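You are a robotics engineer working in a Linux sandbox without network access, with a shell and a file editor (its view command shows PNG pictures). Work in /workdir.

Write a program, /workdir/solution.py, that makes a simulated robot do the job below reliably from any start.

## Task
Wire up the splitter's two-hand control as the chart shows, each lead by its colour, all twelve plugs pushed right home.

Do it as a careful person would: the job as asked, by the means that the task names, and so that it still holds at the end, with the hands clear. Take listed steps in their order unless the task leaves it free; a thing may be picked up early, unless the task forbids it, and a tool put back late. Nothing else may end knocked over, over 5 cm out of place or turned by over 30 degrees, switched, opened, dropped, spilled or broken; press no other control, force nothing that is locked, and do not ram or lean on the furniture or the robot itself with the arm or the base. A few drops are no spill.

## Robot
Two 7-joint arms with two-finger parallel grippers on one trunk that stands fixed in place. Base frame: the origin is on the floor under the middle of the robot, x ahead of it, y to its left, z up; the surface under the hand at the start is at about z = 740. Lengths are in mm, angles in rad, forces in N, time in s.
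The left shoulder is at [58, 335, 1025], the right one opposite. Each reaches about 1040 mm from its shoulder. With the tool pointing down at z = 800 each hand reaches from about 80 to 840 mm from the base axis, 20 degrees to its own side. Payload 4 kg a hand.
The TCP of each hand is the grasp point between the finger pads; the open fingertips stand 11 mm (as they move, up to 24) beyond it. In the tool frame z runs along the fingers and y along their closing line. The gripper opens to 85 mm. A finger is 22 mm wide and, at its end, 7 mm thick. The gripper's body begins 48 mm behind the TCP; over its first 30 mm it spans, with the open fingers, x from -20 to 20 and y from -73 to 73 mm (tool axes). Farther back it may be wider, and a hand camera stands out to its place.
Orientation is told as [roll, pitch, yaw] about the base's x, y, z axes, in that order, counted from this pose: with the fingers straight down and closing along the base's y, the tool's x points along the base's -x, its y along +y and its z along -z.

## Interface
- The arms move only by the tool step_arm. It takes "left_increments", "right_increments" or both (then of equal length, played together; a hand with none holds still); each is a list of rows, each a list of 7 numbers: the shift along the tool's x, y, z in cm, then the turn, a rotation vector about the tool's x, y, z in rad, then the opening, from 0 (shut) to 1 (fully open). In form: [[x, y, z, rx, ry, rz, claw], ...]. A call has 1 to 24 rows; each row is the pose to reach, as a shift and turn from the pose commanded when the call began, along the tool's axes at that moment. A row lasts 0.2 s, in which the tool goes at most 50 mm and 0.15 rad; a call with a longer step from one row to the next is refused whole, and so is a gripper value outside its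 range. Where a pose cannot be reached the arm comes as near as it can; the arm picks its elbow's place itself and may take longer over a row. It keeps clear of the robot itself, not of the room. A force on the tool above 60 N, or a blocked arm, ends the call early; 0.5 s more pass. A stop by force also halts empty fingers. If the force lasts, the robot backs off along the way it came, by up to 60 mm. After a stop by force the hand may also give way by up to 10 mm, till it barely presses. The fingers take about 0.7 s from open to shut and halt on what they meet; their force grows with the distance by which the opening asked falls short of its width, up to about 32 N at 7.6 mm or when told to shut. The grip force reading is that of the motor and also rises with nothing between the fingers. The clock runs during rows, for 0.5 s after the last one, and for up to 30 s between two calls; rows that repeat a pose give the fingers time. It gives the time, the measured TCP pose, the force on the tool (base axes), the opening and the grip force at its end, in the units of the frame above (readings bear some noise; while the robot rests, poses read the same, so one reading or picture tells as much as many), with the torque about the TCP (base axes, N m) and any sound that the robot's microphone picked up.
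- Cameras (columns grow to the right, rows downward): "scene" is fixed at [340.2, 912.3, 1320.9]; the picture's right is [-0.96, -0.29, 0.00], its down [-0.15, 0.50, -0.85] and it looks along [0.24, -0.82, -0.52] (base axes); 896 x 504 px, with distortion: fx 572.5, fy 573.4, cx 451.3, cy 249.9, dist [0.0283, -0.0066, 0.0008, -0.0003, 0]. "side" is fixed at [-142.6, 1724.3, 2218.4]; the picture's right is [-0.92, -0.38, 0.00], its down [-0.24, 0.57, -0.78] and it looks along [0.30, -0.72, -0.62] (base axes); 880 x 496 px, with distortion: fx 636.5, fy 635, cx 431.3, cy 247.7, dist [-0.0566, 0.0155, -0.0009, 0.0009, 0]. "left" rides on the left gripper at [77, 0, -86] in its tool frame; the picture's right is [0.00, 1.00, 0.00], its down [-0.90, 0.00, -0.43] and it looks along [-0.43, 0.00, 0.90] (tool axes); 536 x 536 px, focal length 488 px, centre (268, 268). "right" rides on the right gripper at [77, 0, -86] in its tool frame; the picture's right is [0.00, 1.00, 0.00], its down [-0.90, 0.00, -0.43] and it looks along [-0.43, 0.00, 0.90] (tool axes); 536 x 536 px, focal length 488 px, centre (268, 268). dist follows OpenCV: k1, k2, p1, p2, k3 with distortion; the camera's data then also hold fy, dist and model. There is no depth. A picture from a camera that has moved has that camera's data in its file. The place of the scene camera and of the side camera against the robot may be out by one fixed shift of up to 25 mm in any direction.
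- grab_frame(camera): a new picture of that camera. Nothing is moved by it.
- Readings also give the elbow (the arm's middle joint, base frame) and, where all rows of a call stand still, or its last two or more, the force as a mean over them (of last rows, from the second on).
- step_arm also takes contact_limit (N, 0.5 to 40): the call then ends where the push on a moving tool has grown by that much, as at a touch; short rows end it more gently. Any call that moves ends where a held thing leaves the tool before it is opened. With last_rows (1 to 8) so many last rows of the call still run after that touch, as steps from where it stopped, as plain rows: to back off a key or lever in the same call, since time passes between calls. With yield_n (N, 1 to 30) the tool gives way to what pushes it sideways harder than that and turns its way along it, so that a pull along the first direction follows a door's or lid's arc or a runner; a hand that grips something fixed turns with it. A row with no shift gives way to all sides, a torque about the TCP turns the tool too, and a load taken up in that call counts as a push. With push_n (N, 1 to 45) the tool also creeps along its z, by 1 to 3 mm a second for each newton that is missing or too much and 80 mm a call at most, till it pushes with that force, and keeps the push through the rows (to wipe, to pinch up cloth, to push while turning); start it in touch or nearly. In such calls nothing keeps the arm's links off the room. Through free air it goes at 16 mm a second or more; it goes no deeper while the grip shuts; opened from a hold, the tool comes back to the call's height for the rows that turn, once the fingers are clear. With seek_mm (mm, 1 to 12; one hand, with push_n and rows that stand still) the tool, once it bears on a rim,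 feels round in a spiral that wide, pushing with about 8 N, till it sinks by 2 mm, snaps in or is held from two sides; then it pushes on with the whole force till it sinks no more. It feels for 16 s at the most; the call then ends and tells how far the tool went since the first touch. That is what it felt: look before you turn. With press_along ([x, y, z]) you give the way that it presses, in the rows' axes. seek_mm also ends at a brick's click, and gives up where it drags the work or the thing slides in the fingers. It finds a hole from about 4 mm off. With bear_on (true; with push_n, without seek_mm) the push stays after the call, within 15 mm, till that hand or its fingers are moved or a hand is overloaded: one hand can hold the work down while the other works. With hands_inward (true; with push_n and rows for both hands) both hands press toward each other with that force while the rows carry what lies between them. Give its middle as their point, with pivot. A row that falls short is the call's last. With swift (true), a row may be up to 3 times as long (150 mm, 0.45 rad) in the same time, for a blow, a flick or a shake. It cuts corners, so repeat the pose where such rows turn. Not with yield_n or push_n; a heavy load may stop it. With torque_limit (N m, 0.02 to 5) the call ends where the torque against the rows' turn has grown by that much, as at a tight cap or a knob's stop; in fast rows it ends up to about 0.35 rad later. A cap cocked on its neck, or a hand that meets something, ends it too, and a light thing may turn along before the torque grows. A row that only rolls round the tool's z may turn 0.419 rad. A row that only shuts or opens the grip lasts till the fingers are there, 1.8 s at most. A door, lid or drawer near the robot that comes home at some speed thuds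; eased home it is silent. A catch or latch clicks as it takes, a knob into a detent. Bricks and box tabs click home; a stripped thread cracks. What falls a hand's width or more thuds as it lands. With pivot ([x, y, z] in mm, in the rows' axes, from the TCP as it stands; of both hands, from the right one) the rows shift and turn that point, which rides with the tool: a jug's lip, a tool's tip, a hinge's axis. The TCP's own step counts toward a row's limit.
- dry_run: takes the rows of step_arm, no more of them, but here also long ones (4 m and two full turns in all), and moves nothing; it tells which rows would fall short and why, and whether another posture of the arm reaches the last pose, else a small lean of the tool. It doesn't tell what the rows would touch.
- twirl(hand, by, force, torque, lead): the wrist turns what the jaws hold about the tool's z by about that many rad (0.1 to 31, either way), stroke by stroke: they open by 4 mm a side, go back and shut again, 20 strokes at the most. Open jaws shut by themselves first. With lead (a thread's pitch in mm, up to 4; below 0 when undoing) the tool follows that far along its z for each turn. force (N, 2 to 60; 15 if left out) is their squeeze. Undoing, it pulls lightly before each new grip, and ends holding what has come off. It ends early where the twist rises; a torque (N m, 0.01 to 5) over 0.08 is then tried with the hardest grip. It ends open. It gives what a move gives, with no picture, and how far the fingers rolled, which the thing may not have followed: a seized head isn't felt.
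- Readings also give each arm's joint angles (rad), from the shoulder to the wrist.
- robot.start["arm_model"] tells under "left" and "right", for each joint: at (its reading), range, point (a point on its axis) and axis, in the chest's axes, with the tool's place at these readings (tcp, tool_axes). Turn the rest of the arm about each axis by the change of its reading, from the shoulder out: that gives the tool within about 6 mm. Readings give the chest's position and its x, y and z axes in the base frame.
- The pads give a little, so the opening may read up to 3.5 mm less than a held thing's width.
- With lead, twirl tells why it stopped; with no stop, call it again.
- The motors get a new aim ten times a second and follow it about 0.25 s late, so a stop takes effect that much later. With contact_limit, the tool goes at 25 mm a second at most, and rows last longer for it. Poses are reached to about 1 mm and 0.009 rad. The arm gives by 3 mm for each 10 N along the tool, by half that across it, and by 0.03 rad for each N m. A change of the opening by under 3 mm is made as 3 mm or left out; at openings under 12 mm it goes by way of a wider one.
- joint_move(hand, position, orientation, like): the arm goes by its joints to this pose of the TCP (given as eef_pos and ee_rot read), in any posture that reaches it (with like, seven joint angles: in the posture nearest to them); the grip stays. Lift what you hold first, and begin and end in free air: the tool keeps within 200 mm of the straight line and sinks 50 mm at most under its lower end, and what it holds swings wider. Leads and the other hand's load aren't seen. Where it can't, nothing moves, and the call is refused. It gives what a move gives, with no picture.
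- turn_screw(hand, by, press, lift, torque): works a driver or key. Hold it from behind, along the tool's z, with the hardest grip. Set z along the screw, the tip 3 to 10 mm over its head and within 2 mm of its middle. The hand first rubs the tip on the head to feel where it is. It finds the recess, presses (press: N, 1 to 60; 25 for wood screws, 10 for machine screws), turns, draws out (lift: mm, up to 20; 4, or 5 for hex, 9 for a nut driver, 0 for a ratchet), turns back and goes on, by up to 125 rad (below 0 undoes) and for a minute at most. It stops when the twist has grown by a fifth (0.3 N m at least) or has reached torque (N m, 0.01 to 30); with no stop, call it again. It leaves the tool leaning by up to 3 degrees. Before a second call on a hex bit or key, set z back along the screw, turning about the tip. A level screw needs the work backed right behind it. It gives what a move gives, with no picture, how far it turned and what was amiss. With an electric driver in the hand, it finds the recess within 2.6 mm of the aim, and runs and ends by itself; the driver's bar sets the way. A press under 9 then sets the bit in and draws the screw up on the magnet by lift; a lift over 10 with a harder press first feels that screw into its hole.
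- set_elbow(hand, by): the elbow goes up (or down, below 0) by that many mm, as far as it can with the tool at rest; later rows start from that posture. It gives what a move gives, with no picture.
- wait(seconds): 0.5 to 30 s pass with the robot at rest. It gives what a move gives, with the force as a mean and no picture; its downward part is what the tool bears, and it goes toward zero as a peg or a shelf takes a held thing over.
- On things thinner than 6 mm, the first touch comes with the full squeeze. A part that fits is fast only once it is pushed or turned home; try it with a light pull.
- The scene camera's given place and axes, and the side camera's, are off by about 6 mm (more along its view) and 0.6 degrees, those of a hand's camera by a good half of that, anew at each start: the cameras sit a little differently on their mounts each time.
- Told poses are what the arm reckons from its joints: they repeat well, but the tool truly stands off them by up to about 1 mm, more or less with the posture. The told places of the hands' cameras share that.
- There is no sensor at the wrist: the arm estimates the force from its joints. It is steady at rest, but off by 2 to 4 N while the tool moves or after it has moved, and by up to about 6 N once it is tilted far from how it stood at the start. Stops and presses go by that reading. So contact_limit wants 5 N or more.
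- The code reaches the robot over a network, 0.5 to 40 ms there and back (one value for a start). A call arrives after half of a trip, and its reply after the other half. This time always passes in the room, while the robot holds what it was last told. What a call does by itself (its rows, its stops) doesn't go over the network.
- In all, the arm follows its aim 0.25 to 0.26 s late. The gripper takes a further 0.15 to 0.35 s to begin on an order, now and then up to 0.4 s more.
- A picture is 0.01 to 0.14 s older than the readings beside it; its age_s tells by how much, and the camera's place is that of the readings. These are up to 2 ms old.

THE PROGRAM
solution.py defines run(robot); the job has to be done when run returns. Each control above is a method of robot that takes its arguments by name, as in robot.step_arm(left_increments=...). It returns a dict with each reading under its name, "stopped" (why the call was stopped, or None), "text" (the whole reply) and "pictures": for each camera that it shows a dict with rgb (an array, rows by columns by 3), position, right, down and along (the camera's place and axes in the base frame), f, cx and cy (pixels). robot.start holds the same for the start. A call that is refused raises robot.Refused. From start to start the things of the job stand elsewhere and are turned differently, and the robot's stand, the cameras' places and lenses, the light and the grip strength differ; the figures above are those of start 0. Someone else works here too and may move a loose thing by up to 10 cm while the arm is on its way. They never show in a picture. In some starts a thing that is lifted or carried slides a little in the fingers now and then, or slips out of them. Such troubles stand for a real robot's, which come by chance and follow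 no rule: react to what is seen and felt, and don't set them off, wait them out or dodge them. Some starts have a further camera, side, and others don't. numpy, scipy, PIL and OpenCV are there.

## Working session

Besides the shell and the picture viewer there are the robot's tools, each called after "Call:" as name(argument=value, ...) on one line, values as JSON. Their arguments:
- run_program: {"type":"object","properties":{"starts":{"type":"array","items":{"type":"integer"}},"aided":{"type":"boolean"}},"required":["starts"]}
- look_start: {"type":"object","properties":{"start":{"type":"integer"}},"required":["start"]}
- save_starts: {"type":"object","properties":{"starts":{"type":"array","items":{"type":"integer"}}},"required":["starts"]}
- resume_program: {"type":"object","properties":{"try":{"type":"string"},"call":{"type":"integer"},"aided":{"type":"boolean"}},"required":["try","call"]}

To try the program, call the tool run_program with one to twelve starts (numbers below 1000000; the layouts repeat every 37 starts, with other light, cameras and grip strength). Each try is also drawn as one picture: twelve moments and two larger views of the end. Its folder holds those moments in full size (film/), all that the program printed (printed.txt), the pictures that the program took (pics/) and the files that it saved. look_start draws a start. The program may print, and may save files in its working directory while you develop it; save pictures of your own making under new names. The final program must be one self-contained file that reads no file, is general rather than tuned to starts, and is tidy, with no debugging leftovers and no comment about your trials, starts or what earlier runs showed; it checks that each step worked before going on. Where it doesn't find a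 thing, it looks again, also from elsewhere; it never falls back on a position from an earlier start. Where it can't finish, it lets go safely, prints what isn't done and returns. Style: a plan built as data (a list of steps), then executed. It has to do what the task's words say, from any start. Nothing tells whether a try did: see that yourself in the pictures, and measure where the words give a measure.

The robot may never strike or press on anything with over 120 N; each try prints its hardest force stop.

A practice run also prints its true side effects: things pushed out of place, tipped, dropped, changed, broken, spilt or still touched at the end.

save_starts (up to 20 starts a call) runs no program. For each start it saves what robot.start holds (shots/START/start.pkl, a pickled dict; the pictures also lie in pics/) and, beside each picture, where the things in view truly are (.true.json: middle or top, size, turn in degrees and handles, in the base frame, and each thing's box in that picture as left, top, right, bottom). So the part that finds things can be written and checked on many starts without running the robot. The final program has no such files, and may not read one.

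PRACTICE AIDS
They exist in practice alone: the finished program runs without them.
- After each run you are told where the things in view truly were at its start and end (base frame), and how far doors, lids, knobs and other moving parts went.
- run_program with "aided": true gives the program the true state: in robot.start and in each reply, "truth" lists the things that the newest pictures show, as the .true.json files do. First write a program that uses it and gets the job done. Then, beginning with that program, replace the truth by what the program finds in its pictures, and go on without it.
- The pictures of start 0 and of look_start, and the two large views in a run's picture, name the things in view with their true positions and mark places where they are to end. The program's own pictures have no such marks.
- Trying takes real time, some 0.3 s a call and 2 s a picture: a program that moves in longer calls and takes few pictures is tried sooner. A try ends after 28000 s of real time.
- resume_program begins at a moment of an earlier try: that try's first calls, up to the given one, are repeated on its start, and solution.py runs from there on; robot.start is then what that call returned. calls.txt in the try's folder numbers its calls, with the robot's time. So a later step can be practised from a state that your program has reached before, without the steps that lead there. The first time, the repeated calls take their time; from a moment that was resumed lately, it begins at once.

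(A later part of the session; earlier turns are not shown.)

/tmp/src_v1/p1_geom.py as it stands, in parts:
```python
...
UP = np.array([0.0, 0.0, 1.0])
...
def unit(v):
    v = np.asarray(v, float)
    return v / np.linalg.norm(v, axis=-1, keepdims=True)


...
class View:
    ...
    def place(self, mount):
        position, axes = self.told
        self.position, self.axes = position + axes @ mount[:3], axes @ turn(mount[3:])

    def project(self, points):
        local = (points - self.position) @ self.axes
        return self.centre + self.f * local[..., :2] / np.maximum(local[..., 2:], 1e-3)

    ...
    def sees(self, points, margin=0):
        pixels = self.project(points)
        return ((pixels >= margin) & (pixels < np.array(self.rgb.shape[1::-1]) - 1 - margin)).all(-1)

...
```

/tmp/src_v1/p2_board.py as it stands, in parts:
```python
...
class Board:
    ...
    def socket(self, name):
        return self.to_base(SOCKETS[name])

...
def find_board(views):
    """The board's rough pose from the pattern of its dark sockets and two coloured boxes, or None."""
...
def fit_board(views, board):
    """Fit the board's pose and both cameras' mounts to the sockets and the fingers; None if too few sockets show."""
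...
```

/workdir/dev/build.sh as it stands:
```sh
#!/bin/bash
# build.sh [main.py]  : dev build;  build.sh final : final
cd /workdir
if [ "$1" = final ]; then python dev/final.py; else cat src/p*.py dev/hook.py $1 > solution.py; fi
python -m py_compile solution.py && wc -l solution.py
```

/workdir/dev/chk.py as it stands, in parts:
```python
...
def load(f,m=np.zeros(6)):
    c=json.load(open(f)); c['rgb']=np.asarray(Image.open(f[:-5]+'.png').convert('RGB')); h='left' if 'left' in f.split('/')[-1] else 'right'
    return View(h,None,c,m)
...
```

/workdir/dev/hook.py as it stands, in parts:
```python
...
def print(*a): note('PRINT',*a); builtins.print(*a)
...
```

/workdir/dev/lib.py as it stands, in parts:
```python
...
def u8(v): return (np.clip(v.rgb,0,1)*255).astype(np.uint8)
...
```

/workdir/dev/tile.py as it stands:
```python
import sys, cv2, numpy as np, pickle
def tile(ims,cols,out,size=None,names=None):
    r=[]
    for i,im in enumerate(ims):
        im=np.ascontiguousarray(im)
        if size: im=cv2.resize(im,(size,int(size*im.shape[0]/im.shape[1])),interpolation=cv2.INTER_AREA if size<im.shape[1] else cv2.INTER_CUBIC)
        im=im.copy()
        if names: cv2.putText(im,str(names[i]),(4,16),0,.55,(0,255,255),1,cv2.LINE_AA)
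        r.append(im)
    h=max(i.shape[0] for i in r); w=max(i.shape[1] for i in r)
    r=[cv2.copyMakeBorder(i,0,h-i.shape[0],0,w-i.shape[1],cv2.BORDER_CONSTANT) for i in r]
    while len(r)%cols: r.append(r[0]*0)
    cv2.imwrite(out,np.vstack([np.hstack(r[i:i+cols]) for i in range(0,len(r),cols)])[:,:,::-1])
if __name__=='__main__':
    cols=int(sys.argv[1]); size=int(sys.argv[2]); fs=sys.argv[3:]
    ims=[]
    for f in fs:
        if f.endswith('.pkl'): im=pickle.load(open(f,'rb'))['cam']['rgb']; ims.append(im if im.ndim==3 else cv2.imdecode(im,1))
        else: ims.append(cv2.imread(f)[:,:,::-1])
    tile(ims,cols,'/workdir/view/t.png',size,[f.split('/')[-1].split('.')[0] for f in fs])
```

Call:
run_program(starts=[4996,5000,5003,5006,5009,5012,5015,5018,5021,5024,5027,5030], aided=false)

```text
start 4996: the program ran to its end; ended at 1077 s after 618 calls; force stops 0; side effects: none; picture: runs/047_start4996/film.png
truly, at the start (base frame, mm): green lead middle [578.0, 296.0, 743.0]; green plug middle [453.0, 317.0, 747.0], turned -92.0 degrees; green plug middle [451.0, 283.0, 747.0], turned -92.0 degrees; yellow lead middle [506.0, -473.0, 743.0]; yellow plug middle [381.0, -449.0, 747.0], turned -93.0 degrees; yellow plug middle [379.0, -483.0, 747.0], turned -93.0 degrees; white lead middle [625.0, 203.0, 745.0]; white plug middle [542.0, 230.0, 747.0], turned -99.0 degrees; white plug middle [536.0, 197.0, 747.0], turned -99.0 degrees; red lead middle [626.0, -330.0, 743.0]; red plug middle [502.0, -302.0, 747.0], turned -95.0 degrees; red plug middle [499.0, -336.0, 747.0], turned -95.0 degrees; orange lead middle [537.0, 425.0, 743.0]; orange plug middle [413.0, 399.0, 747.0], turned -71.0 degrees; orange plug middle [424.0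, 367.0, 747.0], turned -71.0 degrees; blue lead middle [512.0, -360.0, 743.0]
truly, at the end (base frame, mm): green lead middle [556.0, 41.0, 811.0]; green plug middle [649.0, 55.0, 812.0], turned -2.0 degrees; green plug middle [532.0, -11.0, 796.0], turned -72.0 degrees; yellow lead middle [634.0, 113.0, 806.0]; yellow plug middle [532.0, 145.0, 796.0], turned -158.0 degrees; yellow plug middle [649.0, 13.0, 812.0], turned 13.0 degrees; white lead middle [638.0, -136.0, 847.0]; white plug middle [649.0, -29.0, 812.0], turned -70.0 degrees; white plug middle [532.0, -167.0, 796.0], turned -133.0 degrees; red lead middle [638.0, 42.0, 819.0]; red plug middle [532.0, 67.0, 796.0], turned -155.0 degrees; red plug middle [649.0, -71.0, 812.0], turned 11.0 degrees; orange lead middle [597.0, -183.0, 832.0]; orange plug middle [532.0, -245.0, 796.0], turned 0.0 degrees; orange plug middle [649.0, -113.0, 812.0], turned -70.0 degrees; blue lead middle [577.0, -128.0, 843.0]

start 5000: the program ran to its end; ended at 1045 s after 592 calls; force stops 0; side effects: none; picture: runs/047_start5000/film.png
truly, at the start (base frame, mm): green lead middle [615.0, 396.0, 743.0]; green plug middle [489.0, 415.0, 747.0], turned -91.0 degrees; green plug middle [489.0, 381.0, 747.0], turned -91.0 degrees; yellow lead middle [698.0, -440.0, 743.0]; yellow plug middle [577.0, -399.0, 747.0], turned -101.0 degrees; yellow plug middle [571.0, -432.0, 747.0], turned -101.0 degrees; white lead middle [533.0, 312.0, 743.0]; white plug middle [411.0, 340.0, 747.0], turned -102.0 degrees; white plug middle [404.0, 307.0, 747.0], turned -102.0 degrees; red lead middle [515.0, -234.0, 743.0]; red plug middle [406.0, -169.0, 747.0], turned -113.0 degrees; red plug middle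 [392.0, -200.0, 747.0], turned -113.0 degrees; orange lead middle [656.0, 579.0, 743.0]; orange plug middle [531.0, 554.0, 747.0], turned -71.0 degrees; orange plug middle [542.0, 522.0, 747.0], turned -71.0 degrees; blue lead middle [516.0, -312.0, 743.0]
truly, at the end (base frame, mm): green lead middle [554.0, 138.0, 811.0]; green plug middle [649.0, 155.0, 812.0], turned -1.0 degrees; green plug middle [532.0, 89.0, 796.0], turned -85.0 degrees; yellow lead middle [637.0, 212.0, 805.0]; yellow plug middle [532.0, 245.0, 796.0], turned -157.0 degrees; yellow plug middle [649.0, 113.0, 812.0], turned -10.0 degrees; white lead middle [649.0, -38.0, 819.0]; white plug middle [649.0, 70.0, 812.0], turned -147.0 degrees; white plug middle [532.0, -67.0, 796.0], turned -38.0 degrees; red lead middle [643.0, 140.0, 823.0]; red plug middle [532.0, 167.0, 796.0], turned -156.0 degrees; red plug middle [649.0, 29.0, 812.0], turned -17.0 degrees; orange lead middle [636.0, -113.0, 805.0]; orange plug middle [649.0, -13.0, 812.0], turned -170.0 degrees; orange plug middle [532.0, -145.0, 796.0], turned -23.0 degrees; blue lead middle [560.0, -40.0, 811.0]

start 5003: the program ran to its end; ended at 1222 s after 686 calls; force stops 0; side effects: none; picture: runs/047_start5003/film.png
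truly, at the start (base frame, mm): green lead middle [576.0, 399.0, 744.0]; green plug middle [450.0, 418.0, 747.0], turned -90.0 degrees; green plug middle [450.0, 384.0, 747.0], turned -90.0 degrees; yellow lead middle [624.0, -337.0, 743.0]; yellow plug middle [498.0, -361.0, 747.0], turned -72.0 degrees; yellow plug middle [509.0, -393.0, 747.0], turned -72.0 degrees; white lead middle [601.0, 349.0, 744.0]; white plug middle [481.0, 334.0, 747.0], turned -73.0 degrees; white plug middle [478.0, 300.0, 747.0], turned -74.0 degrees; red lead middle [676.0, -200.0, 743.0]; red plug middle [549.0, -224.0, 747.0], turned -55.0 degrees; red plug middle [568.0, -252.0, 747.0], turned -55.0 degrees; orange lead middle [547.0, 557.0, 743.0]; orange plug middle [422.0, 531.0, 747.0], turned -71.0 degrees; orange plug middle [433.0, 499.0, 747.0], turned -71.0 degrees; blue lead middle [508.0, -310.0, 743.0]
truly, at the end (base frame, mm): green lead middle [615.0, 167.0, 810.0]; green plug middle [532.0, 89.0, 796.0], turned 159.0 degrees; green plug middle [649.0, 156.0, 813.0], turned -3.0 degrees; yellow lead middle [630.0, 216.0, 807.0]; yellow plug middle [532.0, 245.0, 796.0], turned -156.0 degrees; yellow plug middle [649.0, 113.0, 812.0], turned 20.0 degrees; white lead middle [644.0, -41.0, 819.0]; white plug middle [649.0, 70.0, 812.0], turned -165.0 degrees; white plug middle [532.0, -67.0, 796.0], turned -23.0 degrees; red lead middle [650.0, 121.0, 821.0]; red plug middle [532.0, 167.0, 796.0], turned -156.0 degrees; red plug middle [649.0, 30.0, 812.0], turned -47.0 degrees; orange lead middle [563.0, -82.0, 830.0]; orange plug middle [532.0, -145.0, 796.0], turned -2.0 degrees; orange plug middle [649.0, -13.0, 812.0], turned -88.0 degrees; blue lead middle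 [608.0, -64.0, 813.0]
plug_in: its plug did not go into A.
plug_in: its plug did not go into A.

start 5006: the program ran to its end; ended at 1074 s after 608 calls; force stops 0; side effects: none; picture: runs/047_start5006/film.png
truly, at the start (base frame, mm): green lead middle [657.0, 417.0, 743.0]; green plug middle [537.0, 460.0, 747.0], turned -102.0 degrees; green plug middle [530.0, 427.0, 747.0], turned -102.0 degrees; yellow lead middle [640.0, -356.0, 743.0]; yellow plug middle [514.0, -340.0, 747.0], turned -90.0 degrees; yellow plug middle [514.0, -374.0, 747.0], turned -90.0 degrees; white lead middle [538.0, 396.0, 743.0]; white plug middle [411.0, 393.0, 747.0], turned -56.0 degrees; white plug middle [429.0, 364.0, 747.0], turned -56.0 degrees; red lead middle [561.0, -232.0, 743.0]; red plug middle [454.0, -162.0, 747.0], turned -115.0 degrees; red plug middle [440.0, -193.0, 747.0], turned -115.0 degrees; orange lead middle [577.0, 530.0, 743.0]; orange plug middle [467.0, 595.0, 747.0], turned -113.0 degrees; orange plug middle [454.0, 563.0, 747.0], turned -113.0 degrees; blue lead middle [522.0, -321.0, 746.0]
truly, at the end (base frame, mm): green lead middle [555.0, 190.0, 811.0]; green plug middle [649.0, 205.0, 812.0], turned -4.0 degrees; green plug middle [532.0, 139.0, 796.0], turned -82.0 degrees; yellow lead middle [637.0, 262.0, 805.0]; yellow plug middle [532.0, 295.0, 796.0], turned -155.0 degrees; yellow plug middle [649.0, 163.0, 812.0], turned -13.0 degrees; white lead middle [600.0, 19.0, 810.0]; white plug middle [532.0, -17.0, 796.0], turned -42.0 degrees; white plug middle [649.0, 121.0, 812.0], turned -92.0 degrees; red lead middle [643.0, 191.0, 818.0]; red plug middle [532.0, 217.0, 796.0], turned -157.0 degrees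; red plug middle [649.0, 79.0, 812.0], turned -14.0 degrees; orange lead middle [636.0, -63.0, 805.0]; orange plug middle [649.0, 37.0, 812.0], turned -169.0 degrees; orange plug middle [532.0, -95.0, 796.0], turned -22.0 degrees; blue lead middle [559.0, -10.0, 811.0]

start 5009: the program ran to its end; ended at 1100 s after 614 calls; force stops 0; side effects: none; picture: runs/047_start5009/film.png
truly, at the start (base frame, mm): green lead middle [659.0, 377.0, 743.0]; green plug middle [533.0, 356.0, 747.0], turned -73.0 degrees; green plug middle [543.0, 324.0, 747.0], turned -73.0 degrees; yellow lead middle [663.0, -500.0, 743.0]; yellow plug middle [547.0, -445.0, 747.0], turned -108.0 degrees; yellow plug middle [537.0, -478.0, 747.0], turned -108.0 degrees; white lead middle [533.0, 261.0, 744.0]; white plug middle [407.0, 261.0, 747.0], turned -87.0 degrees; white plug middle [409.0, 227.0, 747.0], turned -87.0 degrees; red lead middle [659.0, -326.0, 743.0]; red plug middle [554.0, -253.0, 747.0], turned -117.0 degrees; red plug middle [539.0, -284.0, 747.0], turned -117.0 degrees; orange lead middle [624.0, 455.0, 743.0]; orange plug middle [497.0, 453.0, 747.0], turned -81.0 degrees; orange plug middle [502.0, 419.0, 747.0], turned -81.0 degrees; blue lead middle [499.0, -384.0, 743.0]
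truly, at the end (base frame, mm): green lead middle [608.0, 118.0, 810.0]; green plug middle [532.0, 39.0, 796.0], turned -163.0 degrees; green plug middle [649.0, 105.0, 812.0], turned -23.0 degrees; yellow lead middle [640.0, 162.0, 807.0]; yellow plug middle [532.0, 195.0, 796.0], turned -157.0 degrees; yellow plug middle [649.0, 63.0, 812.0], turned -13.0 degrees; white lead middle [570.0, -57.0, 814.0]; white plug middle [532.0, -117.0, 796.0], turned -18.0 degrees; white plug middle [649.0, 21.0, 812.0], turned -41.0 degrees; red lead middle [642.0, 92.0, 818.0]; red plug middle [532.0, 117.0, 796.0], turned -157.0 degrees; red plug middle [649.0, -21.0, 812.0], turned -11.0 degrees; orange lead middle [566.0, -132.0, 830.0]; orange plug middle [532.0, -195.0, 796.0], turned -16.0 degrees; orange plug middle [649.0, -63.0, 812.0], turned -89.0 degrees; blue lead middle [550.0, -84.0, 825.0]

start 5012: the program ran to its end; ended at 1226 s after 692 calls; force stops 0; side effects: none; picture: runs/047_start5012/film.png
truly, at the start (base frame, mm): green lead middle [659.0, 388.0, 743.0]; green plug middle [532.0, 374.0, 747.0], turned -76.0 degrees; green plug middle [540.0, 341.0, 747.0], turned -76.0 degrees; yellow lead middle [650.0, -405.0, 743.0]; yellow plug middle [532.0, -454.0, 747.0], turned -60.0 degrees; yellow plug middle [549.0, -483.0, 747.0], turned -60.0 degrees; white lead middle [638.0, 270.0, 743.0]; white plug middle [514.0, 297.0, 747.0], turned -95.0 degrees; white plug middle [511.0, 263.0, 747.0], turned -95.0 degrees; red lead middle [439.0, -249.0, 747.0]; red plug middle [404.0, -162.0, 747.0], turned -57.0 degrees; red plug middle [422.0, -190.0, 747.0], turned -58.0 degrees; orange lead middle [537.0, 318.0,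 746.0]; orange plug middle [413.0, 332.0, 747.0], turned -92.0 degrees; orange plug middle [412.0, 298.0, 747.0], turned -92.0 degrees; blue lead middle [520.0, -278.0, 743.0]
truly, at the end (base frame, mm): green lead middle [584.0, 41.0, 810.0]; green plug middle [649.0, 105.0, 812.0], turned -1.0 degrees; green plug middle [532.0, 39.0, 796.0], turned -89.0 degrees; yellow lead middle [634.0, 164.0, 805.0]; yellow plug middle [532.0, 195.0, 796.0], turned -156.0 degrees; yellow plug middle [649.0, 63.0, 812.0], turned 10.0 degrees; white lead middle [640.0, -92.0, 812.0]; white plug middle [649.0, 20.0, 812.0], turned -166.0 degrees; white plug middle [532.0, -117.0, 796.0], turned -23.0 degrees; red lead middle [640.0, 93.0, 793.0]; red plug middle [649.0, -21.0, 812.0], turned -8.0 degrees; red plug middle [532.0, 117.0, 797.0], turned 100.0 degrees; orange lead middle [638.0, -161.0, 804.0]; orange plug middle [649.0, -63.0, 812.0], turned -171.0 degrees; orange plug middle [532.0, -195.0, 796.0], turned -5.0 degrees; blue lead middle [608.0, -114.0, 814.0]
plug_in: its plug did not go into STOP.

start 5015: the program ran to its end; ended at 1111 s after 623 calls; force stops 0; side effects: none; picture: runs/047_start5015/film.png
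truly, at the start (base frame, mm): green lead middle [719.0, 301.0, 744.0]; green plug middle [593.0, 319.0, 747.0], turned -94.0 degrees; green plug middle [592.0, 286.0, 747.0], turned -88.0 degrees; yellow lead middle [712.0, -440.0, 743.0]; yellow plug middle [598.0, -496.0, 747.0], turned -56.0 degrees; yellow plug middle [617.0, -524.0, 747.0], turned -56.0 degrees; white lead middle [583.0, 259.0, 743.0]; white plug middle [457.0, 237.0, 747.0], turned -52.0 degrees; white plug middle [478.0, 211.0, 747.0], turned -52.0 degrees; red lead middle [678.0, -343.0, 743.0]; red plug middle [575.0, -296.0, 747.0], turned -74.0 degrees; red plug middle [585.0, -329.0, 747.0], turned -74.0 degrees; orange lead middle [680.0, 361.0, 746.0]; orange plug middle [568.0, 421.0, 747.0], turned -114.0 degrees; orange plug middle [557.0, 393.0, 747.0], turned -111.0 degrees; blue lead middle [591.0, -313.0, 746.0]
truly, at the end (base frame, mm): green lead middle [605.0, 40.0, 811.0]; green plug middle [699.0, 55.0, 812.0], turned 1.0 degrees; green plug middle [582.0, -11.0, 796.0], turned -87.0 degrees; yellow lead middle [684.0, 114.0, 805.0]; yellow plug middle [582.0, 145.0, 796.0], turned -156.0 degrees; yellow plug middle [699.0, 13.0, 812.0], turned 10.0 degrees; white lead middle [619.0, -103.0, 798.0]; white plug middle [582.0, -167.0, 796.0], turned -36.0 degrees; white plug middle [699.0, -30.0, 812.0], turned -92.0 degrees; red lead middle [672.0, 1.0, 854.0]; red plug middle [582.0, 67.0, 796.0], turned 56.0 degrees; red plug middle [699.0, -71.0, 812.0], turned -96.0 degrees; orange lead middle [609.0, -185.0, 830.0]; orange plug middle [699.0, -113.0, 812.0], turned 88.0 degrees; orange plug middle [582.0, -245.0, 796.0], turned -153.0 degrees; blue lead middle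 [607.0, -146.0, 820.0]

start 5018: the program ran to its end; ended at 1069 s after 600 calls; force stops 0; side effects: none; picture: runs/047_start5018/film.png
truly, at the start (base frame, mm): green lead middle [633.0, 367.0, 743.0]; green plug middle [507.0, 387.0, 747.0], turned -91.0 degrees; green plug middle [506.0, 353.0, 747.0], turned -91.0 degrees; yellow lead middle [532.0, -391.0, 747.0]; yellow plug middle [409.0, -431.0, 747.0], turned -65.0 degrees; yellow plug middle [428.0, -463.0, 747.0], turned -62.0 degrees; white lead middle [513.0, 259.0, 744.0]; white plug middle [401.0, 240.0, 747.0], turned -94.0 degrees; white plug middle [398.0, 206.0, 747.0], turned -94.0 degrees; red lead middle [561.0, -305.0, 744.0]; red plug middle [439.0, -253.0, 747.0], turned -106.0 degrees; red plug middle [442.0, -288.0, 747.0], turned -110.0 degrees; orange lead middle [555.0, 541.0, 743.0]; orange plug middle [438.0, 489.0, 747.0], turned -58.0 degrees; orange plug middle [456.0, 460.0, 747.0], turned -58.0 degrees; blue lead middle [557.0, -407.0, 749.0]
truly, at the end (base frame, mm): green lead middle [607.0, 118.0, 810.0]; green plug middle [532.0, 39.0, 796.0], turned -160.0 degrees; green plug middle [649.0, 105.0, 812.0], turned -22.0 degrees; yellow lead middle [628.0, 159.0, 808.0]; yellow plug middle [649.0, 63.0, 812.0], turned -160.0 degrees; yellow plug middle [532.0, 195.0, 796.0], turned -47.0 degrees; white lead middle [628.0, -54.0, 828.0]; white plug middle [532.0, -117.0, 796.0], turned 125.0 degrees; white plug middle [649.0, 21.0, 812.0], turned -78.0 degrees; red lead middle [642.0, 91.0, 819.0]; red plug middle [532.0, 117.0, 796.0], turned -160.0 degrees; red plug middle [649.0, -21.0, 812.0], turned -9.0 degrees; orange lead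 middle [637.0, -162.0, 805.0]; orange plug middle [649.0, -63.0, 812.0], turned -164.0 degrees; orange plug middle [532.0, -195.0, 796.0], turned -22.0 degrees; blue lead middle [561.0, -102.0, 812.0]

start 5021: the program ran to its end; ended at 2271 s after 1763 calls; force stops 0; side effects: hc blue a on the floor; picture: runs/047_start5021/film.png
truly, at the start (base frame, mm): green lead middle [617.0, 366.0, 743.0]; green plug middle [491.0, 362.0, 747.0], turned -78.0 degrees; green plug middle [493.0, 335.0, 747.0], turned -79.0 degrees; yellow lead middle [571.0, -453.0, 743.0]; yellow plug middle [448.0, -420.0, 747.0], turned -98.0 degrees; yellow plug middle [444.0, -454.0, 747.0], turned -98.0 degrees; white lead middle [689.0, 330.0, 744.0]; white plug middle [571.0, 281.0, 747.0], turned -63.0 degrees; white plug middle [587.0, 257.0, 747.0], turned -62.0 degrees; red lead middle [721.0, -298.0, 744.0]; red plug middle [603.0, -248.0, 747.0], turned -107.0 degrees; red plug middle [599.0, -268.0, 747.0], turned -107.0 degrees; orange lead middle [601.0, 413.0, 748.0]; orange plug middle [484.0, 458.0, 748.0], turned 67.0 degrees; orange plug middle [477.0, 436.0, 747.0], turned 80.0 degrees; blue lead middle [746.0, -308.0, 746.0]
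truly, at the end (base frame, mm): green lead middle [657.0, 112.0, 802.0]; green plug middle [582.0, 39.0, 796.0], turned -164.0 degrees; green plug middle [699.0, 105.0, 812.0], turned -24.0 degrees; yellow lead middle [689.0, 162.0, 808.0]; yellow plug middle [582.0, 195.0, 796.0], turned -155.0 degrees; yellow plug middle [699.0, 63.0, 812.0], turned -14.0 degrees; white lead middle [694.0, -91.0, 821.0]; white plug middle [699.0, 20.0, 812.0], turned -163.0 degrees; white plug middle [582.0, -117.0, 796.0], turned -24.0 degrees; red lead middle [639.0, 64.0, 806.0]; red plug middle [582.0, 117.0, 796.0], turned -70.0 degrees; red plug middle [699.0, -21.0, 812.0], turned -30.0 degrees; orange lead middle [618.0, -137.0, 810.0]; orange plug middle [699.0, -63.0, 812.0], turned 79.0 degrees; orange plug middle [582.0, -195.0, 796.0], turned 175.0 degrees; blue lead middle [336.0, -110.0, 12.0]
pick_up: something is in the way of the fingers.
plug_in: its plug did not go into D.
pick_up: it was not found.
pick_up: it was not found.
pick_up: it was not found.
pick_up: it was not found.
pick_up: it was not found.
pick_up: it was not found.
pick_up: it was not found.
pick_up: it was not found.
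pick_up: it was not found.
pick_up: it was not found.
pick_up: it was not found.
pick_up: it was not found.
pick_up: it was not found.
pick_up: it was not found.
pick_up: it was not found.
pick_up: it was not found.
pick_up: it was not found.
pick_up: it was not found.
pick_up: it was not found.
pick_up: it was not found.
pick_up: it was not found.
pick_up: it was not found.
pick_up: it was not found.
pick_up: it was not found.
pick_up: it was not found.
pick_up: it was not found.
pick_up: it was not found.
pick_up: it was not found.
pick_up: it was not found.
pick_up: it was not found.
pick_up: it was not found.
pick_up: it was not found.
pick_up: it was not found.
pick_up: it was not found.
pick_up: it was not found.
pick_up: it was not found.
pick_up: it was not found.
pick_up: it was not found.
pick_up: it was not found.
pick_up: it was not found.
pick_up: it was not found.
pick_up: it was not found.
pick_up: it was not found.
pick_up: it was not found.
pick_up: it was not found.
pick_up: it was not found.
pick_up: it was not found.
pick_up: it was not found.
pick_up: it was not found.
pick_up: it was not found.
pick_up: it was not found.
pick_up: it was not found.
pick_up: it was not found.
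pick_up: it was not found.
Not done: no plug is known to be home in MOTOR, F

start 5024: the program ran to its end; ended at 1020 s after 582 calls; force stops 0; side effects: none; picture: runs/047_start5024/film.png
truly, at the start (base frame, mm): green lead middle [588.0, 294.0, 743.0]; green plug middle [463.0, 315.0, 747.0], turned -93.0 degrees; green plug middle [461.0, 282.0, 747.0], turned -86.0 degrees; yellow lead middle [574.0, -561.0, 743.0]; yellow plug middle [486.0, -468.0, 747.0], turned -129.0 degrees; yellow plug middle [465.0, -495.0, 747.0], turned -129.0 degrees; white lead middle [506.0, 243.0, 743.0]; white plug middle [378.0, 254.0, 747.0], turned -86.0 degrees; white plug middle [382.0, 220.0, 747.0], turned -85.0 degrees; red lead middle [666.0, -342.0, 743.0]; red plug middle [542.0, -312.0, 747.0], turned -96.0 degrees; red plug middle [538.0, -346.0, 747.0], turned -96.0 degrees; orange lead middle [602.0, 447.0, 743.0]; orange plug middle [475.0, 433.0, 747.0], turned -76.0 degrees; orange plug middle [484.0, 400.0, 747.0], turned -76.0 degrees; blue lead middle [498.0, -358.0, 743.0]
truly, at the end (base frame, mm): green lead middle [607.0, 62.0, 802.0]; green plug middle [532.0, -11.0, 796.0], turned -162.0 degrees; green plug middle [649.0, 55.0, 812.0], turned -24.0 degrees; yellow lead middle [568.0, 80.0, 830.0]; yellow plug middle [649.0, 13.0, 812.0], turned -105.0 degrees; yellow plug middle [532.0, 145.0, 796.0], turned -179.0 degrees; white lead middle [639.0, -141.0, 811.0]; white plug middle [649.0, -29.0, 812.0], turned 175.0 degrees; white plug middle [532.0, -167.0, 796.0], turned -23.0 degrees; red lead middle [575.0, -2.0, 828.0]; red plug middle [649.0, -71.0, 812.0], turned -99.0 degrees; red plug middle [532.0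, 67.0, 796.0], turned 179.0 degrees; orange lead middle [637.0, -212.0, 805.0]; orange plug middle [649.0, -113.0, 812.0], turned -163.0 degrees; orange plug middle [532.0, -245.0, 796.0], turned -21.0 degrees; blue lead middle [599.0, -176.0, 815.0]

start 5027: the program ran to its end; ended at 1067 s after 595 calls; force stops 0; side effects: none; picture: runs/047_start5027/film.png
truly, at the start (base frame, mm): green lead middle [541.0, 180.0, 762.0]; green plug middle [422.0, 201.0, 747.0], turned -92.0 degrees; green plug middle [421.0, 167.0, 747.0], turned -92.0 degrees; yellow lead middle [692.0, -521.0, 743.0]; yellow plug middle [575.0, -469.0, 747.0], turned -107.0 degrees; yellow plug middle [566.0, -501.0, 747.0], turned -107.0 degrees; white lead middle [580.0, 282.0, 743.0]; white plug middle [453.0, 279.0, 747.0], turned -81.0 degrees; white plug middle [458.0, 246.0, 747.0], turned -81.0 degrees; red lead middle [558.0, -324.0, 743.0]; red plug middle [434.0, -296.0, 747.0], turned -95.0 degrees; red plug middle [430.0, -330.0, 747.0], turned -95.0 degrees; orange lead middle [585.0, 377.0, 743.0]; orange plug middle [457.0, 374.0, 747.0], turned -81.0 degrees; orange plug middle [463.0, 341.0, 747.0], turned -81.0 degrees; blue lead middle [560.0, -381.0, 743.0]
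truly, at the end (base frame, mm): green lead middle [692.0, -17.0, 839.0]; green plug middle [582.0, -11.0, 796.0], turned 157.0 degrees; green plug middle [699.0, 55.0, 812.0], turned 77.0 degrees; yellow lead middle [685.0, 114.0, 812.0]; yellow plug middle [582.0, 145.0, 796.0], turned -157.0 degrees; yellow plug middle [699.0, 13.0, 812.0], turned 7.0 degrees; white lead middle [616.0, -105.0, 819.0]; white plug middle [582.0, -167.0, 796.0], turned -2.0 degrees; white plug middle [699.0, -30.0, 812.0], turned -89.0 degrees; red lead middle [689.0, 40.0, 816.0]; red plug middle [582.0, 67.0, 796.0], turned -156.0 degrees; red plug middle [699.0, -71.0, 812.0], turned -12.0 degrees; orange lead middle [611.0, -183.0, 830.0]; orange plug middle [582.0, -245.0, 796.0], turned -1.0 degrees; orange plug middle [699.0, -113.0, 812.0], turned -90.0 degrees; blue lead middle [615.0, -146.0, 830.0]

start 5030: the program ran to its end; ended at 1074 s after 597 calls; force stops 0; side effects: none; picture: runs/047_start5030/film.png
truly, at the start (base frame, mm): green lead middle [655.0, 435.0, 745.0]; green plug middle [528.0, 443.0, 747.0], turned 84.0 degrees; green plug middle [533.0, 412.0, 748.0], turned 105.0 degrees; yellow lead middle [738.0, -295.0, 744.0]; yellow plug middle [613.0, -304.0, 747.0], turned -78.0 degrees; yellow plug middle [615.0, -336.0, 747.0], turned -79.0 degrees; white lead middle [547.0, 359.0, 744.0]; white plug middle [435.0, 326.0, 747.0], turned -84.0 degrees; white plug middle [439.0, 292.0, 747.0], turned -84.0 degrees; red lead middle [713.0, -235.0, 744.0]; red plug middle [606.0, -156.0, 747.0], turned -116.0 degrees; red plug middle [600.0, -193.0, 747.0], turned -125.0 degrees; orange lead middle [683.0, 503.0, 743.0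]; orange plug middle [573.0, 567.0, 747.0], turned -112.0 degrees; orange plug middle [559.0, 535.0, 747.0], turned -112.0 degrees; blue lead middle [564.0, -179.0, 743.0]
truly, at the end (base frame, mm): green lead middle [653.0, 211.0, 812.0]; green plug middle [699.0, 205.0, 812.0], turned -132.0 degrees; green plug middle [582.0, 139.0, 796.0], turned -23.0 degrees; yellow lead middle [613.0, 240.0, 828.0]; yellow plug middle [582.0, 295.0, 796.0], turned 5.0 degrees; yellow plug middle [699.0, 163.0, 812.0], turned 88.0 degrees; white lead middle [629.0, 32.0, 819.0]; white plug middle [699.0, 120.0, 812.0], turned 132.0 degrees; white plug middle [582.0, -17.0, 796.0], turned 92.0 degrees; red lead middle [692.0, 191.0, 819.0]; red plug middle [582.0, 217.0, 796.0], turned -159.0 degrees; red plug middle [699.0, 79.0, 812.0], turned -11.0 degrees; orange lead middle [692.0, -49.0, 803.0]; orange plug middle [699.0, 37.0, 812.0], turned -116.0 degrees; orange plug middle [582.0, -95.0, 796.0], turned -24.0 degrees; blue lead middle [657.0, -7.0, 802.0]
let_hang: stopped in row 7 (left hand): the held thing left the tool; the commanded pose is now the measured one.
```

```bash
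cd /workdir; ls runs/047_start5021 | head; ls runs/047_start5021/film; head -3 runs/047_start5021/calls.txt; cat dev/cp.py dev/rec.py dev/mkf.py
```

```text
calls.txt
film
film.png
pics
printed.txt
solution.py
00_0s.png
01_62s.png
02_125s.png
03_202s.png
04_328s.png
05_502s.png
06_772s.png
07_952s.png
08_1172s.png
09_1450s.png
10_1882s.png
11_2271s.png
1 12.4 s joint_move
2 24.2 s joint_move
3 25.9 s step_arm
"""cp.py RUN FROM TO [cols size]: tile the pictures of these calls"""
import sys,glob,cv2
sys.path.insert(0,'/workdir/dev')
from tile import tile
run='runs/'+sys.argv[1]; g=[int(l.split()[0]) for l in open(run+'/calls.txt') if 'grab' in l]
fs=sorted((f for f in glob.glob(run+'/pics/*.png') if not f.split('/')[-1].startswith('000')),key=lambda f:int(f.split('/')[-1].split('_')[0]))
assert len(g)==len(fs),(len(g),len(fs))
want=lambda n:any(int(r.split('-')[0])<=n<=int(r.split('-')[-1]) for r in sys.argv[2].split(','))
S=[(n,f) for n,f in zip(g,fs) if want(n)]
cols,size=(int(sys.argv[3]),int(sys.argv[4])) if len(sys.argv)>3 else (4,400)
tile([cv2.imread(f)[...,::-1] for n,f in S],cols,'view/t.png',size,[f'{n} {f.split("/")[-1][:-4]}' for n,f in S]); print([n for n,f in S])
import sys
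for run in sys.argv[1:]:
    L=[l.split() for l in open(run+'/calls.txt')]
    print(run,[(L[i][0],L[i][1]) for i in range(1,len(L)) if L[i][3]=='wait' and float(L[i][1])-float(L[i-1][1])<1.6])
# mkf.py RUN BODY : dev build that restores board and mounts of a final-build run (needs shots/START) and runs BODY
from lib import *
from PIL import Image
import subprocess
run='runs/'+sys.argv[1]; st=pickle.load(open(f'shots/{run.split("start")[1]}/start.pkl','rb'))
def cam(c): return np.array(c['position'],float),Rotation.from_matrix(np.column_stack([c[k] for k in('right','down','along')])).as_matrix()
def load(f):
    c=json.load(open(f)); c['rgb']=np.asarray(Image.open(f[:-5]+'.png').convert('RGB')); h='left' if 'left' in f.split('/')[-1] else 'right'
    p0,R0=cam(st['pictures'][h]); t0,A0=np.array(st[h+'_eef_pos']),from_angles(st[h+'_ee_rot']); p,R=cam(c); A=R@R0.T@A0
    return View(h,(p-A@A0.T@(p0-t0),A),c,np.zeros(6))
fs=sorted((f for f in glob.glob(run+'/pics/*.json') if not f.split('/')[-1].startswith('000')),key=lambda f:int(f.split('/')[-1].split('_')[0]))
V=[load(f) for f in fs[:6]]; b,M=fit_board(V,find_board(V[:2])); print(b.pose,M)
M={h:list(map(float,m)) for h,m in M.items()}
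if len(sys.argv)>2:
  open('/tmp/m_x.py','w').write(f'''
def restore(robot):
    spy=Spy(robot); w=Wiring(spy); spy.job=w; a=w.arms
    w.board=Board({list(map(float,b.pose))}); a.mounts={{h:np.array(m) for h,m in {M}.items()}}
    w.chart={{'yellow':('LEFT HAND','B'),'red':('STOP','D'),'green':('VALVE','A'),'blue':('MOTOR','F'),'white':('RAM LIMIT','C'),'orange':('RIGHT HAND','E')}}
    for h in SIDE:
        if on_body(a.opening(h)): w.held[h]=BY_BODY; a.claw[h]=0.0; w.ready.add(h)
    return w,a
'''+open(sys.argv[2]).read())
  subprocess.run(['dev/build.sh','/tmp/m_x.py'])
```

View /workdir/runs/047_start5021/film.png

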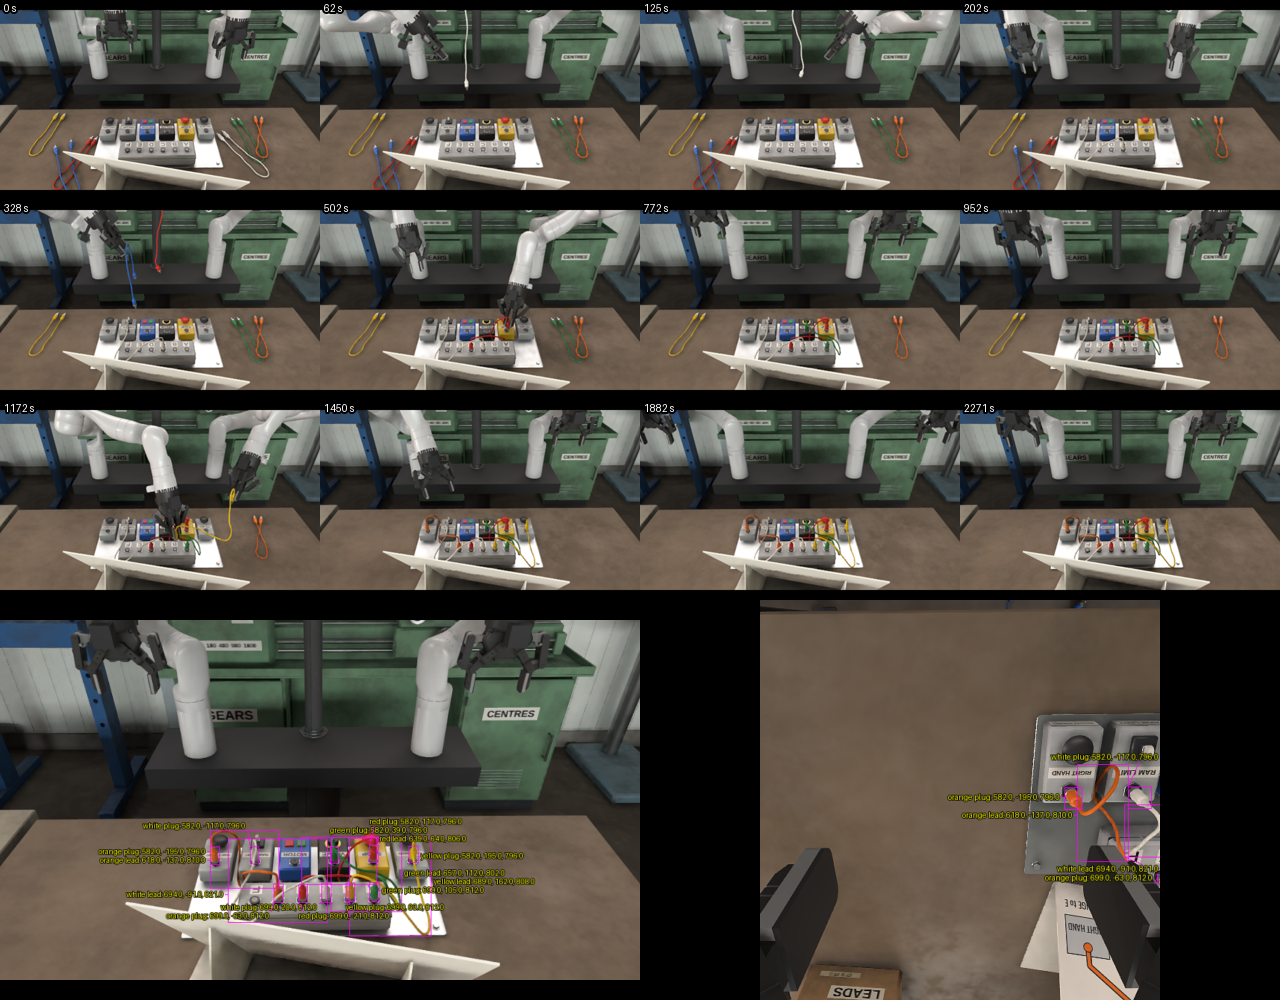

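```bash
cd /workdir; awk '$2>190 && $2<400' runs/047_start5021/calls.txt | awk '{printf "%s:%s:%s ", $1,$2,substr($4,1,4)}'; echo; python dev/cp.py 047_start5021 118-200 5 300
```

```text
101:190.8:step 102:192.6:step 103:192.6:grab 104:197.9:step 105:200.1:step 106:202.0:step 107:203.9:join 108:205.9:join 109:207.5:step 110:207.6:grab 111:207.6:grab 112:210.5:step 113:210.5:grab 114:212.5:step 115:212.5:grab 116:216.4:step 117:217.9:wait 118:218.7:join 119:224.0:step 120:229.3:step 121:230.0:step 122:231.9:join 123:232.6:join 124:233.4:join 125:235.0:step 126:235.0:grab 127:235.0:grab 128:237.9:step 129:237.9:grab 130:240.3:step 131:240.3:grab 132:244.3:step 133:245.4:step 134:248.0:step 135:248.9:step 136:249.6:join 137:254.9:step 138:260.2:step 139:260.9:step 140:262.8:join 141:264.4:step 142:264.4:grab 143:264.4:grab 144:267.6:step 145:267.6:grab 146:270.0:step 147:270.0:grab 148:273.8:step 149:275.3:step 150:280.1:step 151:282.9:step 152:287.6:join 153:293.2:wait 154:293.2:grab 155:295.9:wait 156:295.9:grab 157:299.7:wait 158:299.8:grab 159:302.5:wait 160:302.5:grab 161:306.3:wait 162:306.4:grab 163:308.1:step 164:308.1:grab 165:309.9:step 166:309.9:grab 167:311.8:dry_ 168:313.5:step 169:313.6:grab 170:315.4:step 171:316.9:step 172:318.1:step 173:320.0:step 174:321.6:set_ 175:323.5:step 176:325.0:step 177:327.7:step 178:329.5:step 179:331.4:join 180:336.9:wait 181:336.9:grab 182:339.6:wait 183:339.7:grab 184:343.5:wait 185:343.5:grab 186:346.2:wait 187:346.2:grab 188:350.1:wait 189:350.1:grab 190:352.8:wait 191:352.9:grab 192:356.7:wait 193:356.7:grab 194:359.4:wait 195:359.4:grab 196:363.3:wait 197:363.3:grab 198:366.0:wait 199:366.1:grab 200:369.9:wait 201:369.9:grab 202:372.6:wait 203:372.6:grab 204:376.5:wait 205:376.5:grab 206:379.2:wait 207:379.3:grab 208:383.1:wait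 209:383.1:grab 210:385.9:wait 211:385.9:grab 212:387.6:step 213:387.6:grab 214:389.4:step 215:389.4:grab 216:391.5:dry_ 217:394.2:step 218:394.3:grab 219:396.1:step 220:397.9:step 221:399.6:step 
[126, 127, 129, 131, 142, 143, 145, 147, 154, 156, 158, 160, 162, 164, 166, 169, 181, 183, 185, 187, 189, 191, 193, 195, 197, 199]
```

View /workdir/view/t.png

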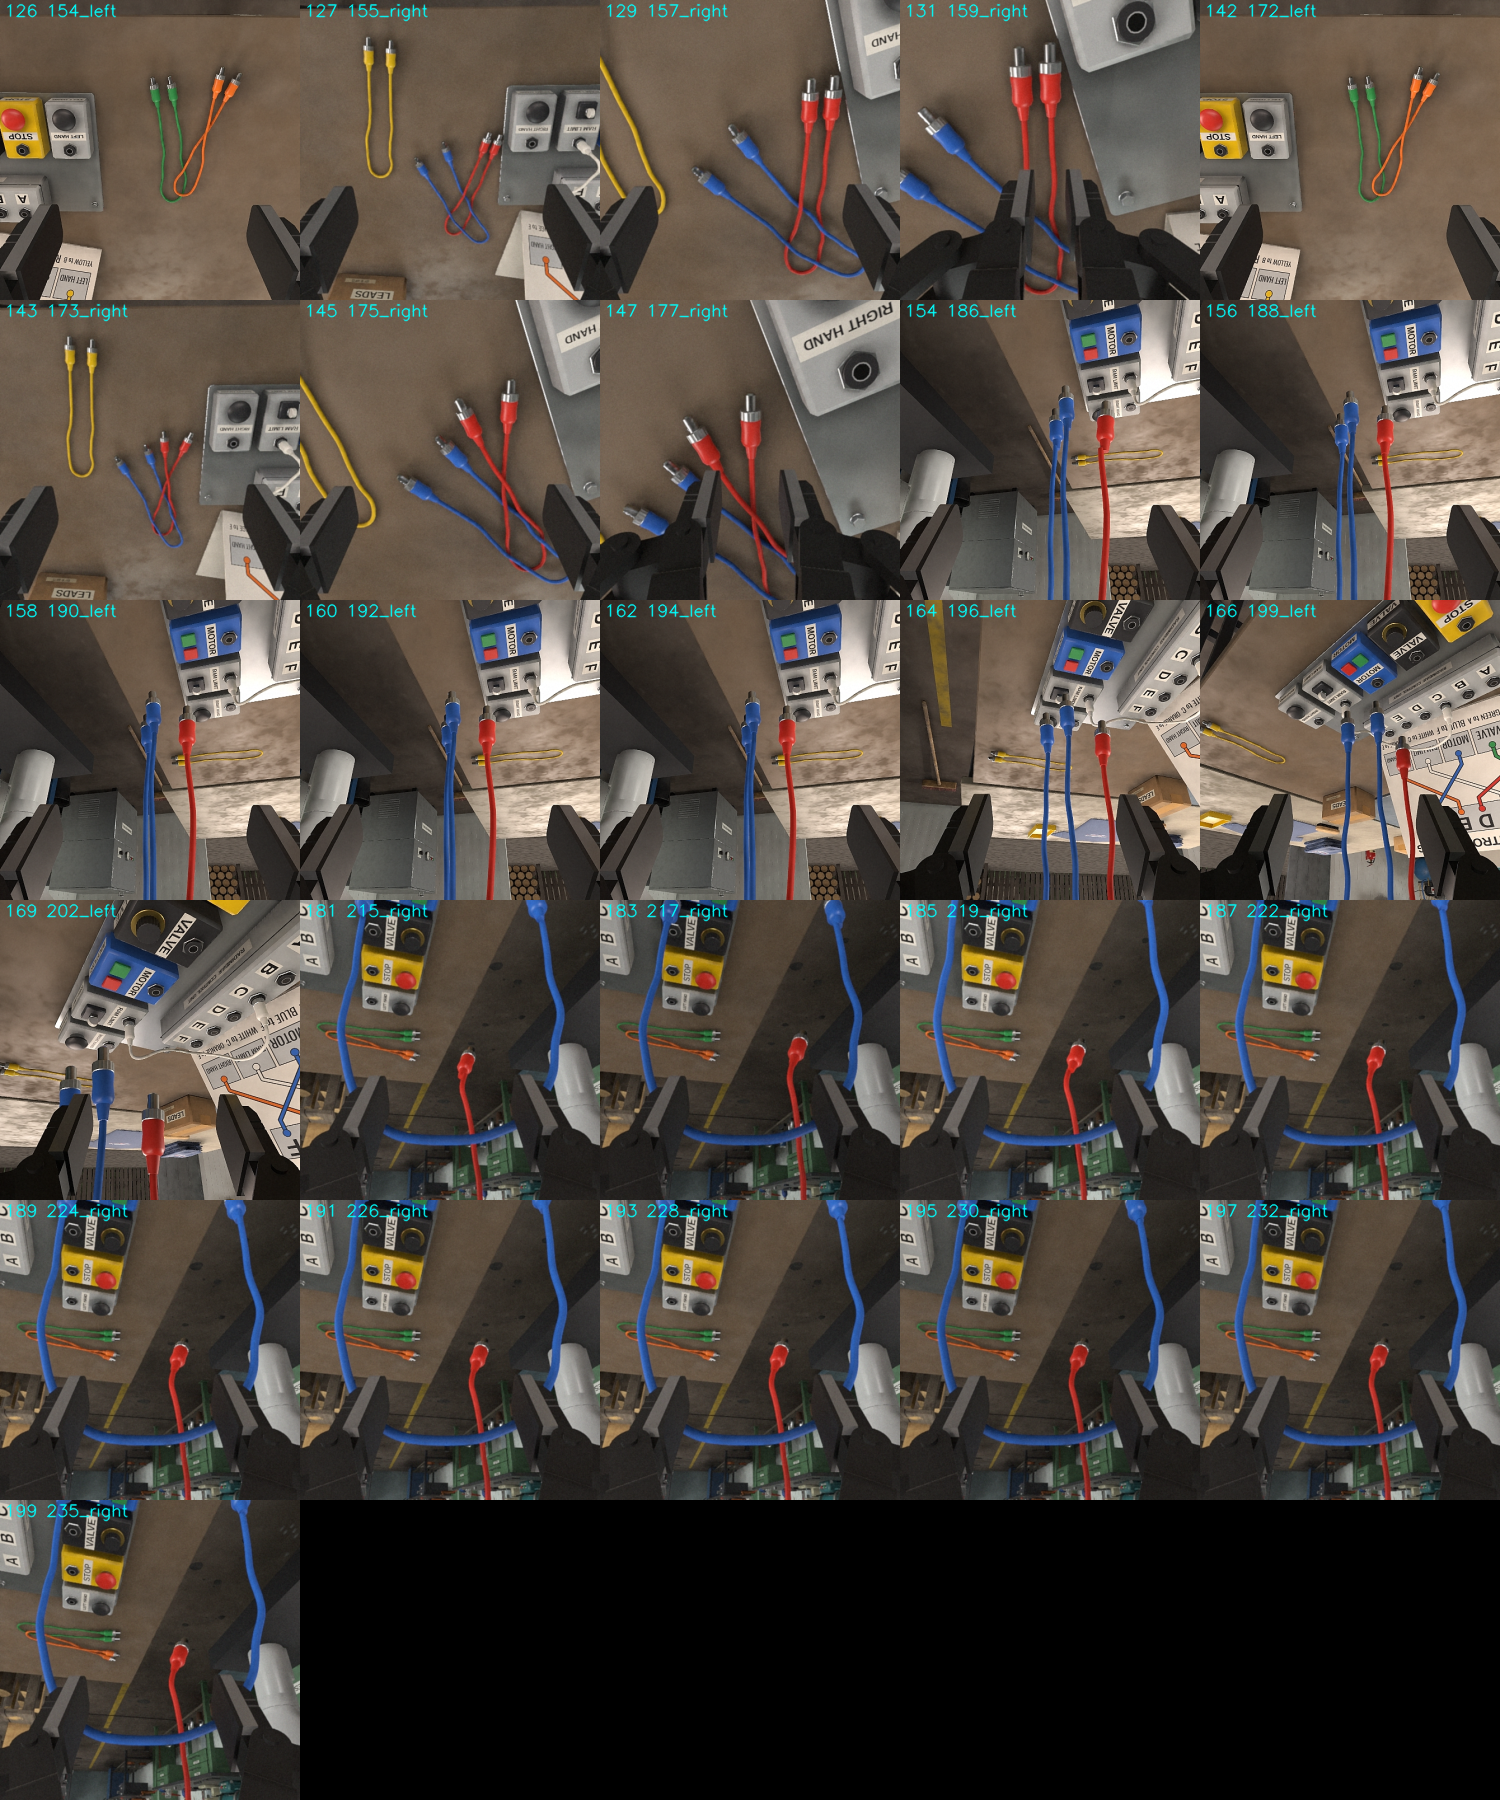

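View /workdir/runs/047_start5021/film/04_328s.png

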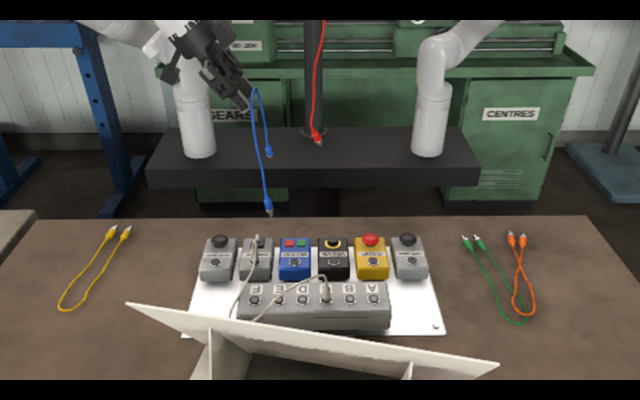

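```bash
cd /workdir
python - <<'E'
import pickle,glob
for run in ('022_start10','023_start13'):
    fs=sorted(glob.glob(f'runs/{run}/p*.pkl'))[-6:]
    for f in fs[:2]:
        d=pickle.load(open(f,'rb')); print([(t['name'][:3],t['centre'],t.get('tilt')) for t in d['truth'] or [] if 'plug' in t['name']])
E
cat > dev/near.py <<'E'
"""near.py RUN:SOCKET ... : crops of all close pictures of a socket (final builds)"""
from chk import *
ims=[];nm=[]
for arg in sys.argv[1:]:
    run,s=arg.split(':'); run='runs/'+run
    g=[int(l.split()[0]) for l in open(run+'/calls.txt') if 'grab' in l]
    fs=sorted((f for f in glob.glob(run+'/pics/*.json') if not f.split('/')[-1].startswith('000')),key=lambda f:int(f.split('/')[-1].split('_')[0]))
    V=[load(f) for f in fs[:6]]; b,M=fit_board(V,find_board(V[:2])); m=b.socket(s)
    for k,(n,f) in enumerate(zip(g,fs)):
        c=json.load(open(f)); d=m-np.array(c['position'])
        if k>8 and (np.linalg.norm(d)<215 and unit(d)@c['along']>0.95 or k>=len(fs)-6):
            v=load(f); v.place(M[v.hand])
            if not v.sees(m,20): continue
            u=v.project(m+12*UP); w=int(80*v.f/np.linalg.norm(d)); ims.append(cv2.resize(cv2.getRectSubPix(u8(v),(w,w),tuple(map(float,u))),(200,200),interpolation=cv2.INTER_CUBIC)); nm.append(f'{run[-4:]} {s} {n}')
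tile(ims,7,'view/t.png',None,nm)
E
cd dev && cd .. && python dev/near.py 047_start5003:A 047_start5012:STOP
```

```text
[('gre', [532.0, -61.0, 796.0], 0), ('gre', [649.0, 5.0, 812.0], 0), ('yel', [532.0, 95.0, 796.0], 0), ('yel', [649.0, -37.0, 812.0], 0), ('whi', [649.0, -79.0, 812.0], 1), ('whi', [532.0, -217.0, 796.0], 0), ('red', [649.0, -120.0, 812.0], 2), ('red', [532.0, 17.0, 796.0], 0), ('ora', [649.0, -163.0, 812.0], 0), ('ora', [532.0, -295.0, 796.0], 0)]
[('gre', [532.0, -61.0, 796.0], 0), ('gre', [649.0, 5.0, 812.0], 0), ('yel', [532.0, 95.0, 796.0], 0), ('yel', [649.0, -37.0, 812.0], 0), ('whi', [649.0, -79.0, 812.0], 1), ('whi', [532.0, -217.0, 796.0], 0), ('red', [649.0, -120.0, 812.0], 2), ('red', [532.0, 17.0, 796.0], 0), ('ora', [649.0, -163.0, 812.0], 0), ('ora', [532.0, -295.0, 796.0], 0)]
[('gre', [649.0, 55.0, 812.0], 0), ('gre', [532.0, -11.0, 796.0], 0), ('yel', [522.0, -453.0, 747.0], 90), ('yel', [519.0, -497.0, 747.0], 90), ('whi', [649.0, -30.0, 815.0], 2), ('whi', [488.0, 49.0, 814.0], 7), ('red', [532.0, 67.0, 796.0], 0), ('red', [649.0, -71.0, 812.0], 0), ('ora', [407.0, 324.0, 747.0], 90), ('ora', [419.0, 292.0, 747.0], 90)]
[('gre', [649.0, 55.0, 812.0], 0), ('gre', [532.0, -11.0, 796.0], 0), ('yel', [522.0, -453.0, 747.0], 90), ('yel', [519.0, -497.0, 747.0], 90), ('whi', [649.0, -30.0, 815.0], 2), ('whi', [491.0, 52.0, 814.0], 9), ('red', [532.0, 67.0, 796.0], 0), ('red', [649.0, -71.0, 812.0], 0), ('ora', [407.0, 324.0, 747.0], 90), ('ora', [419.0, 292.0, 747.0], 90)]
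```

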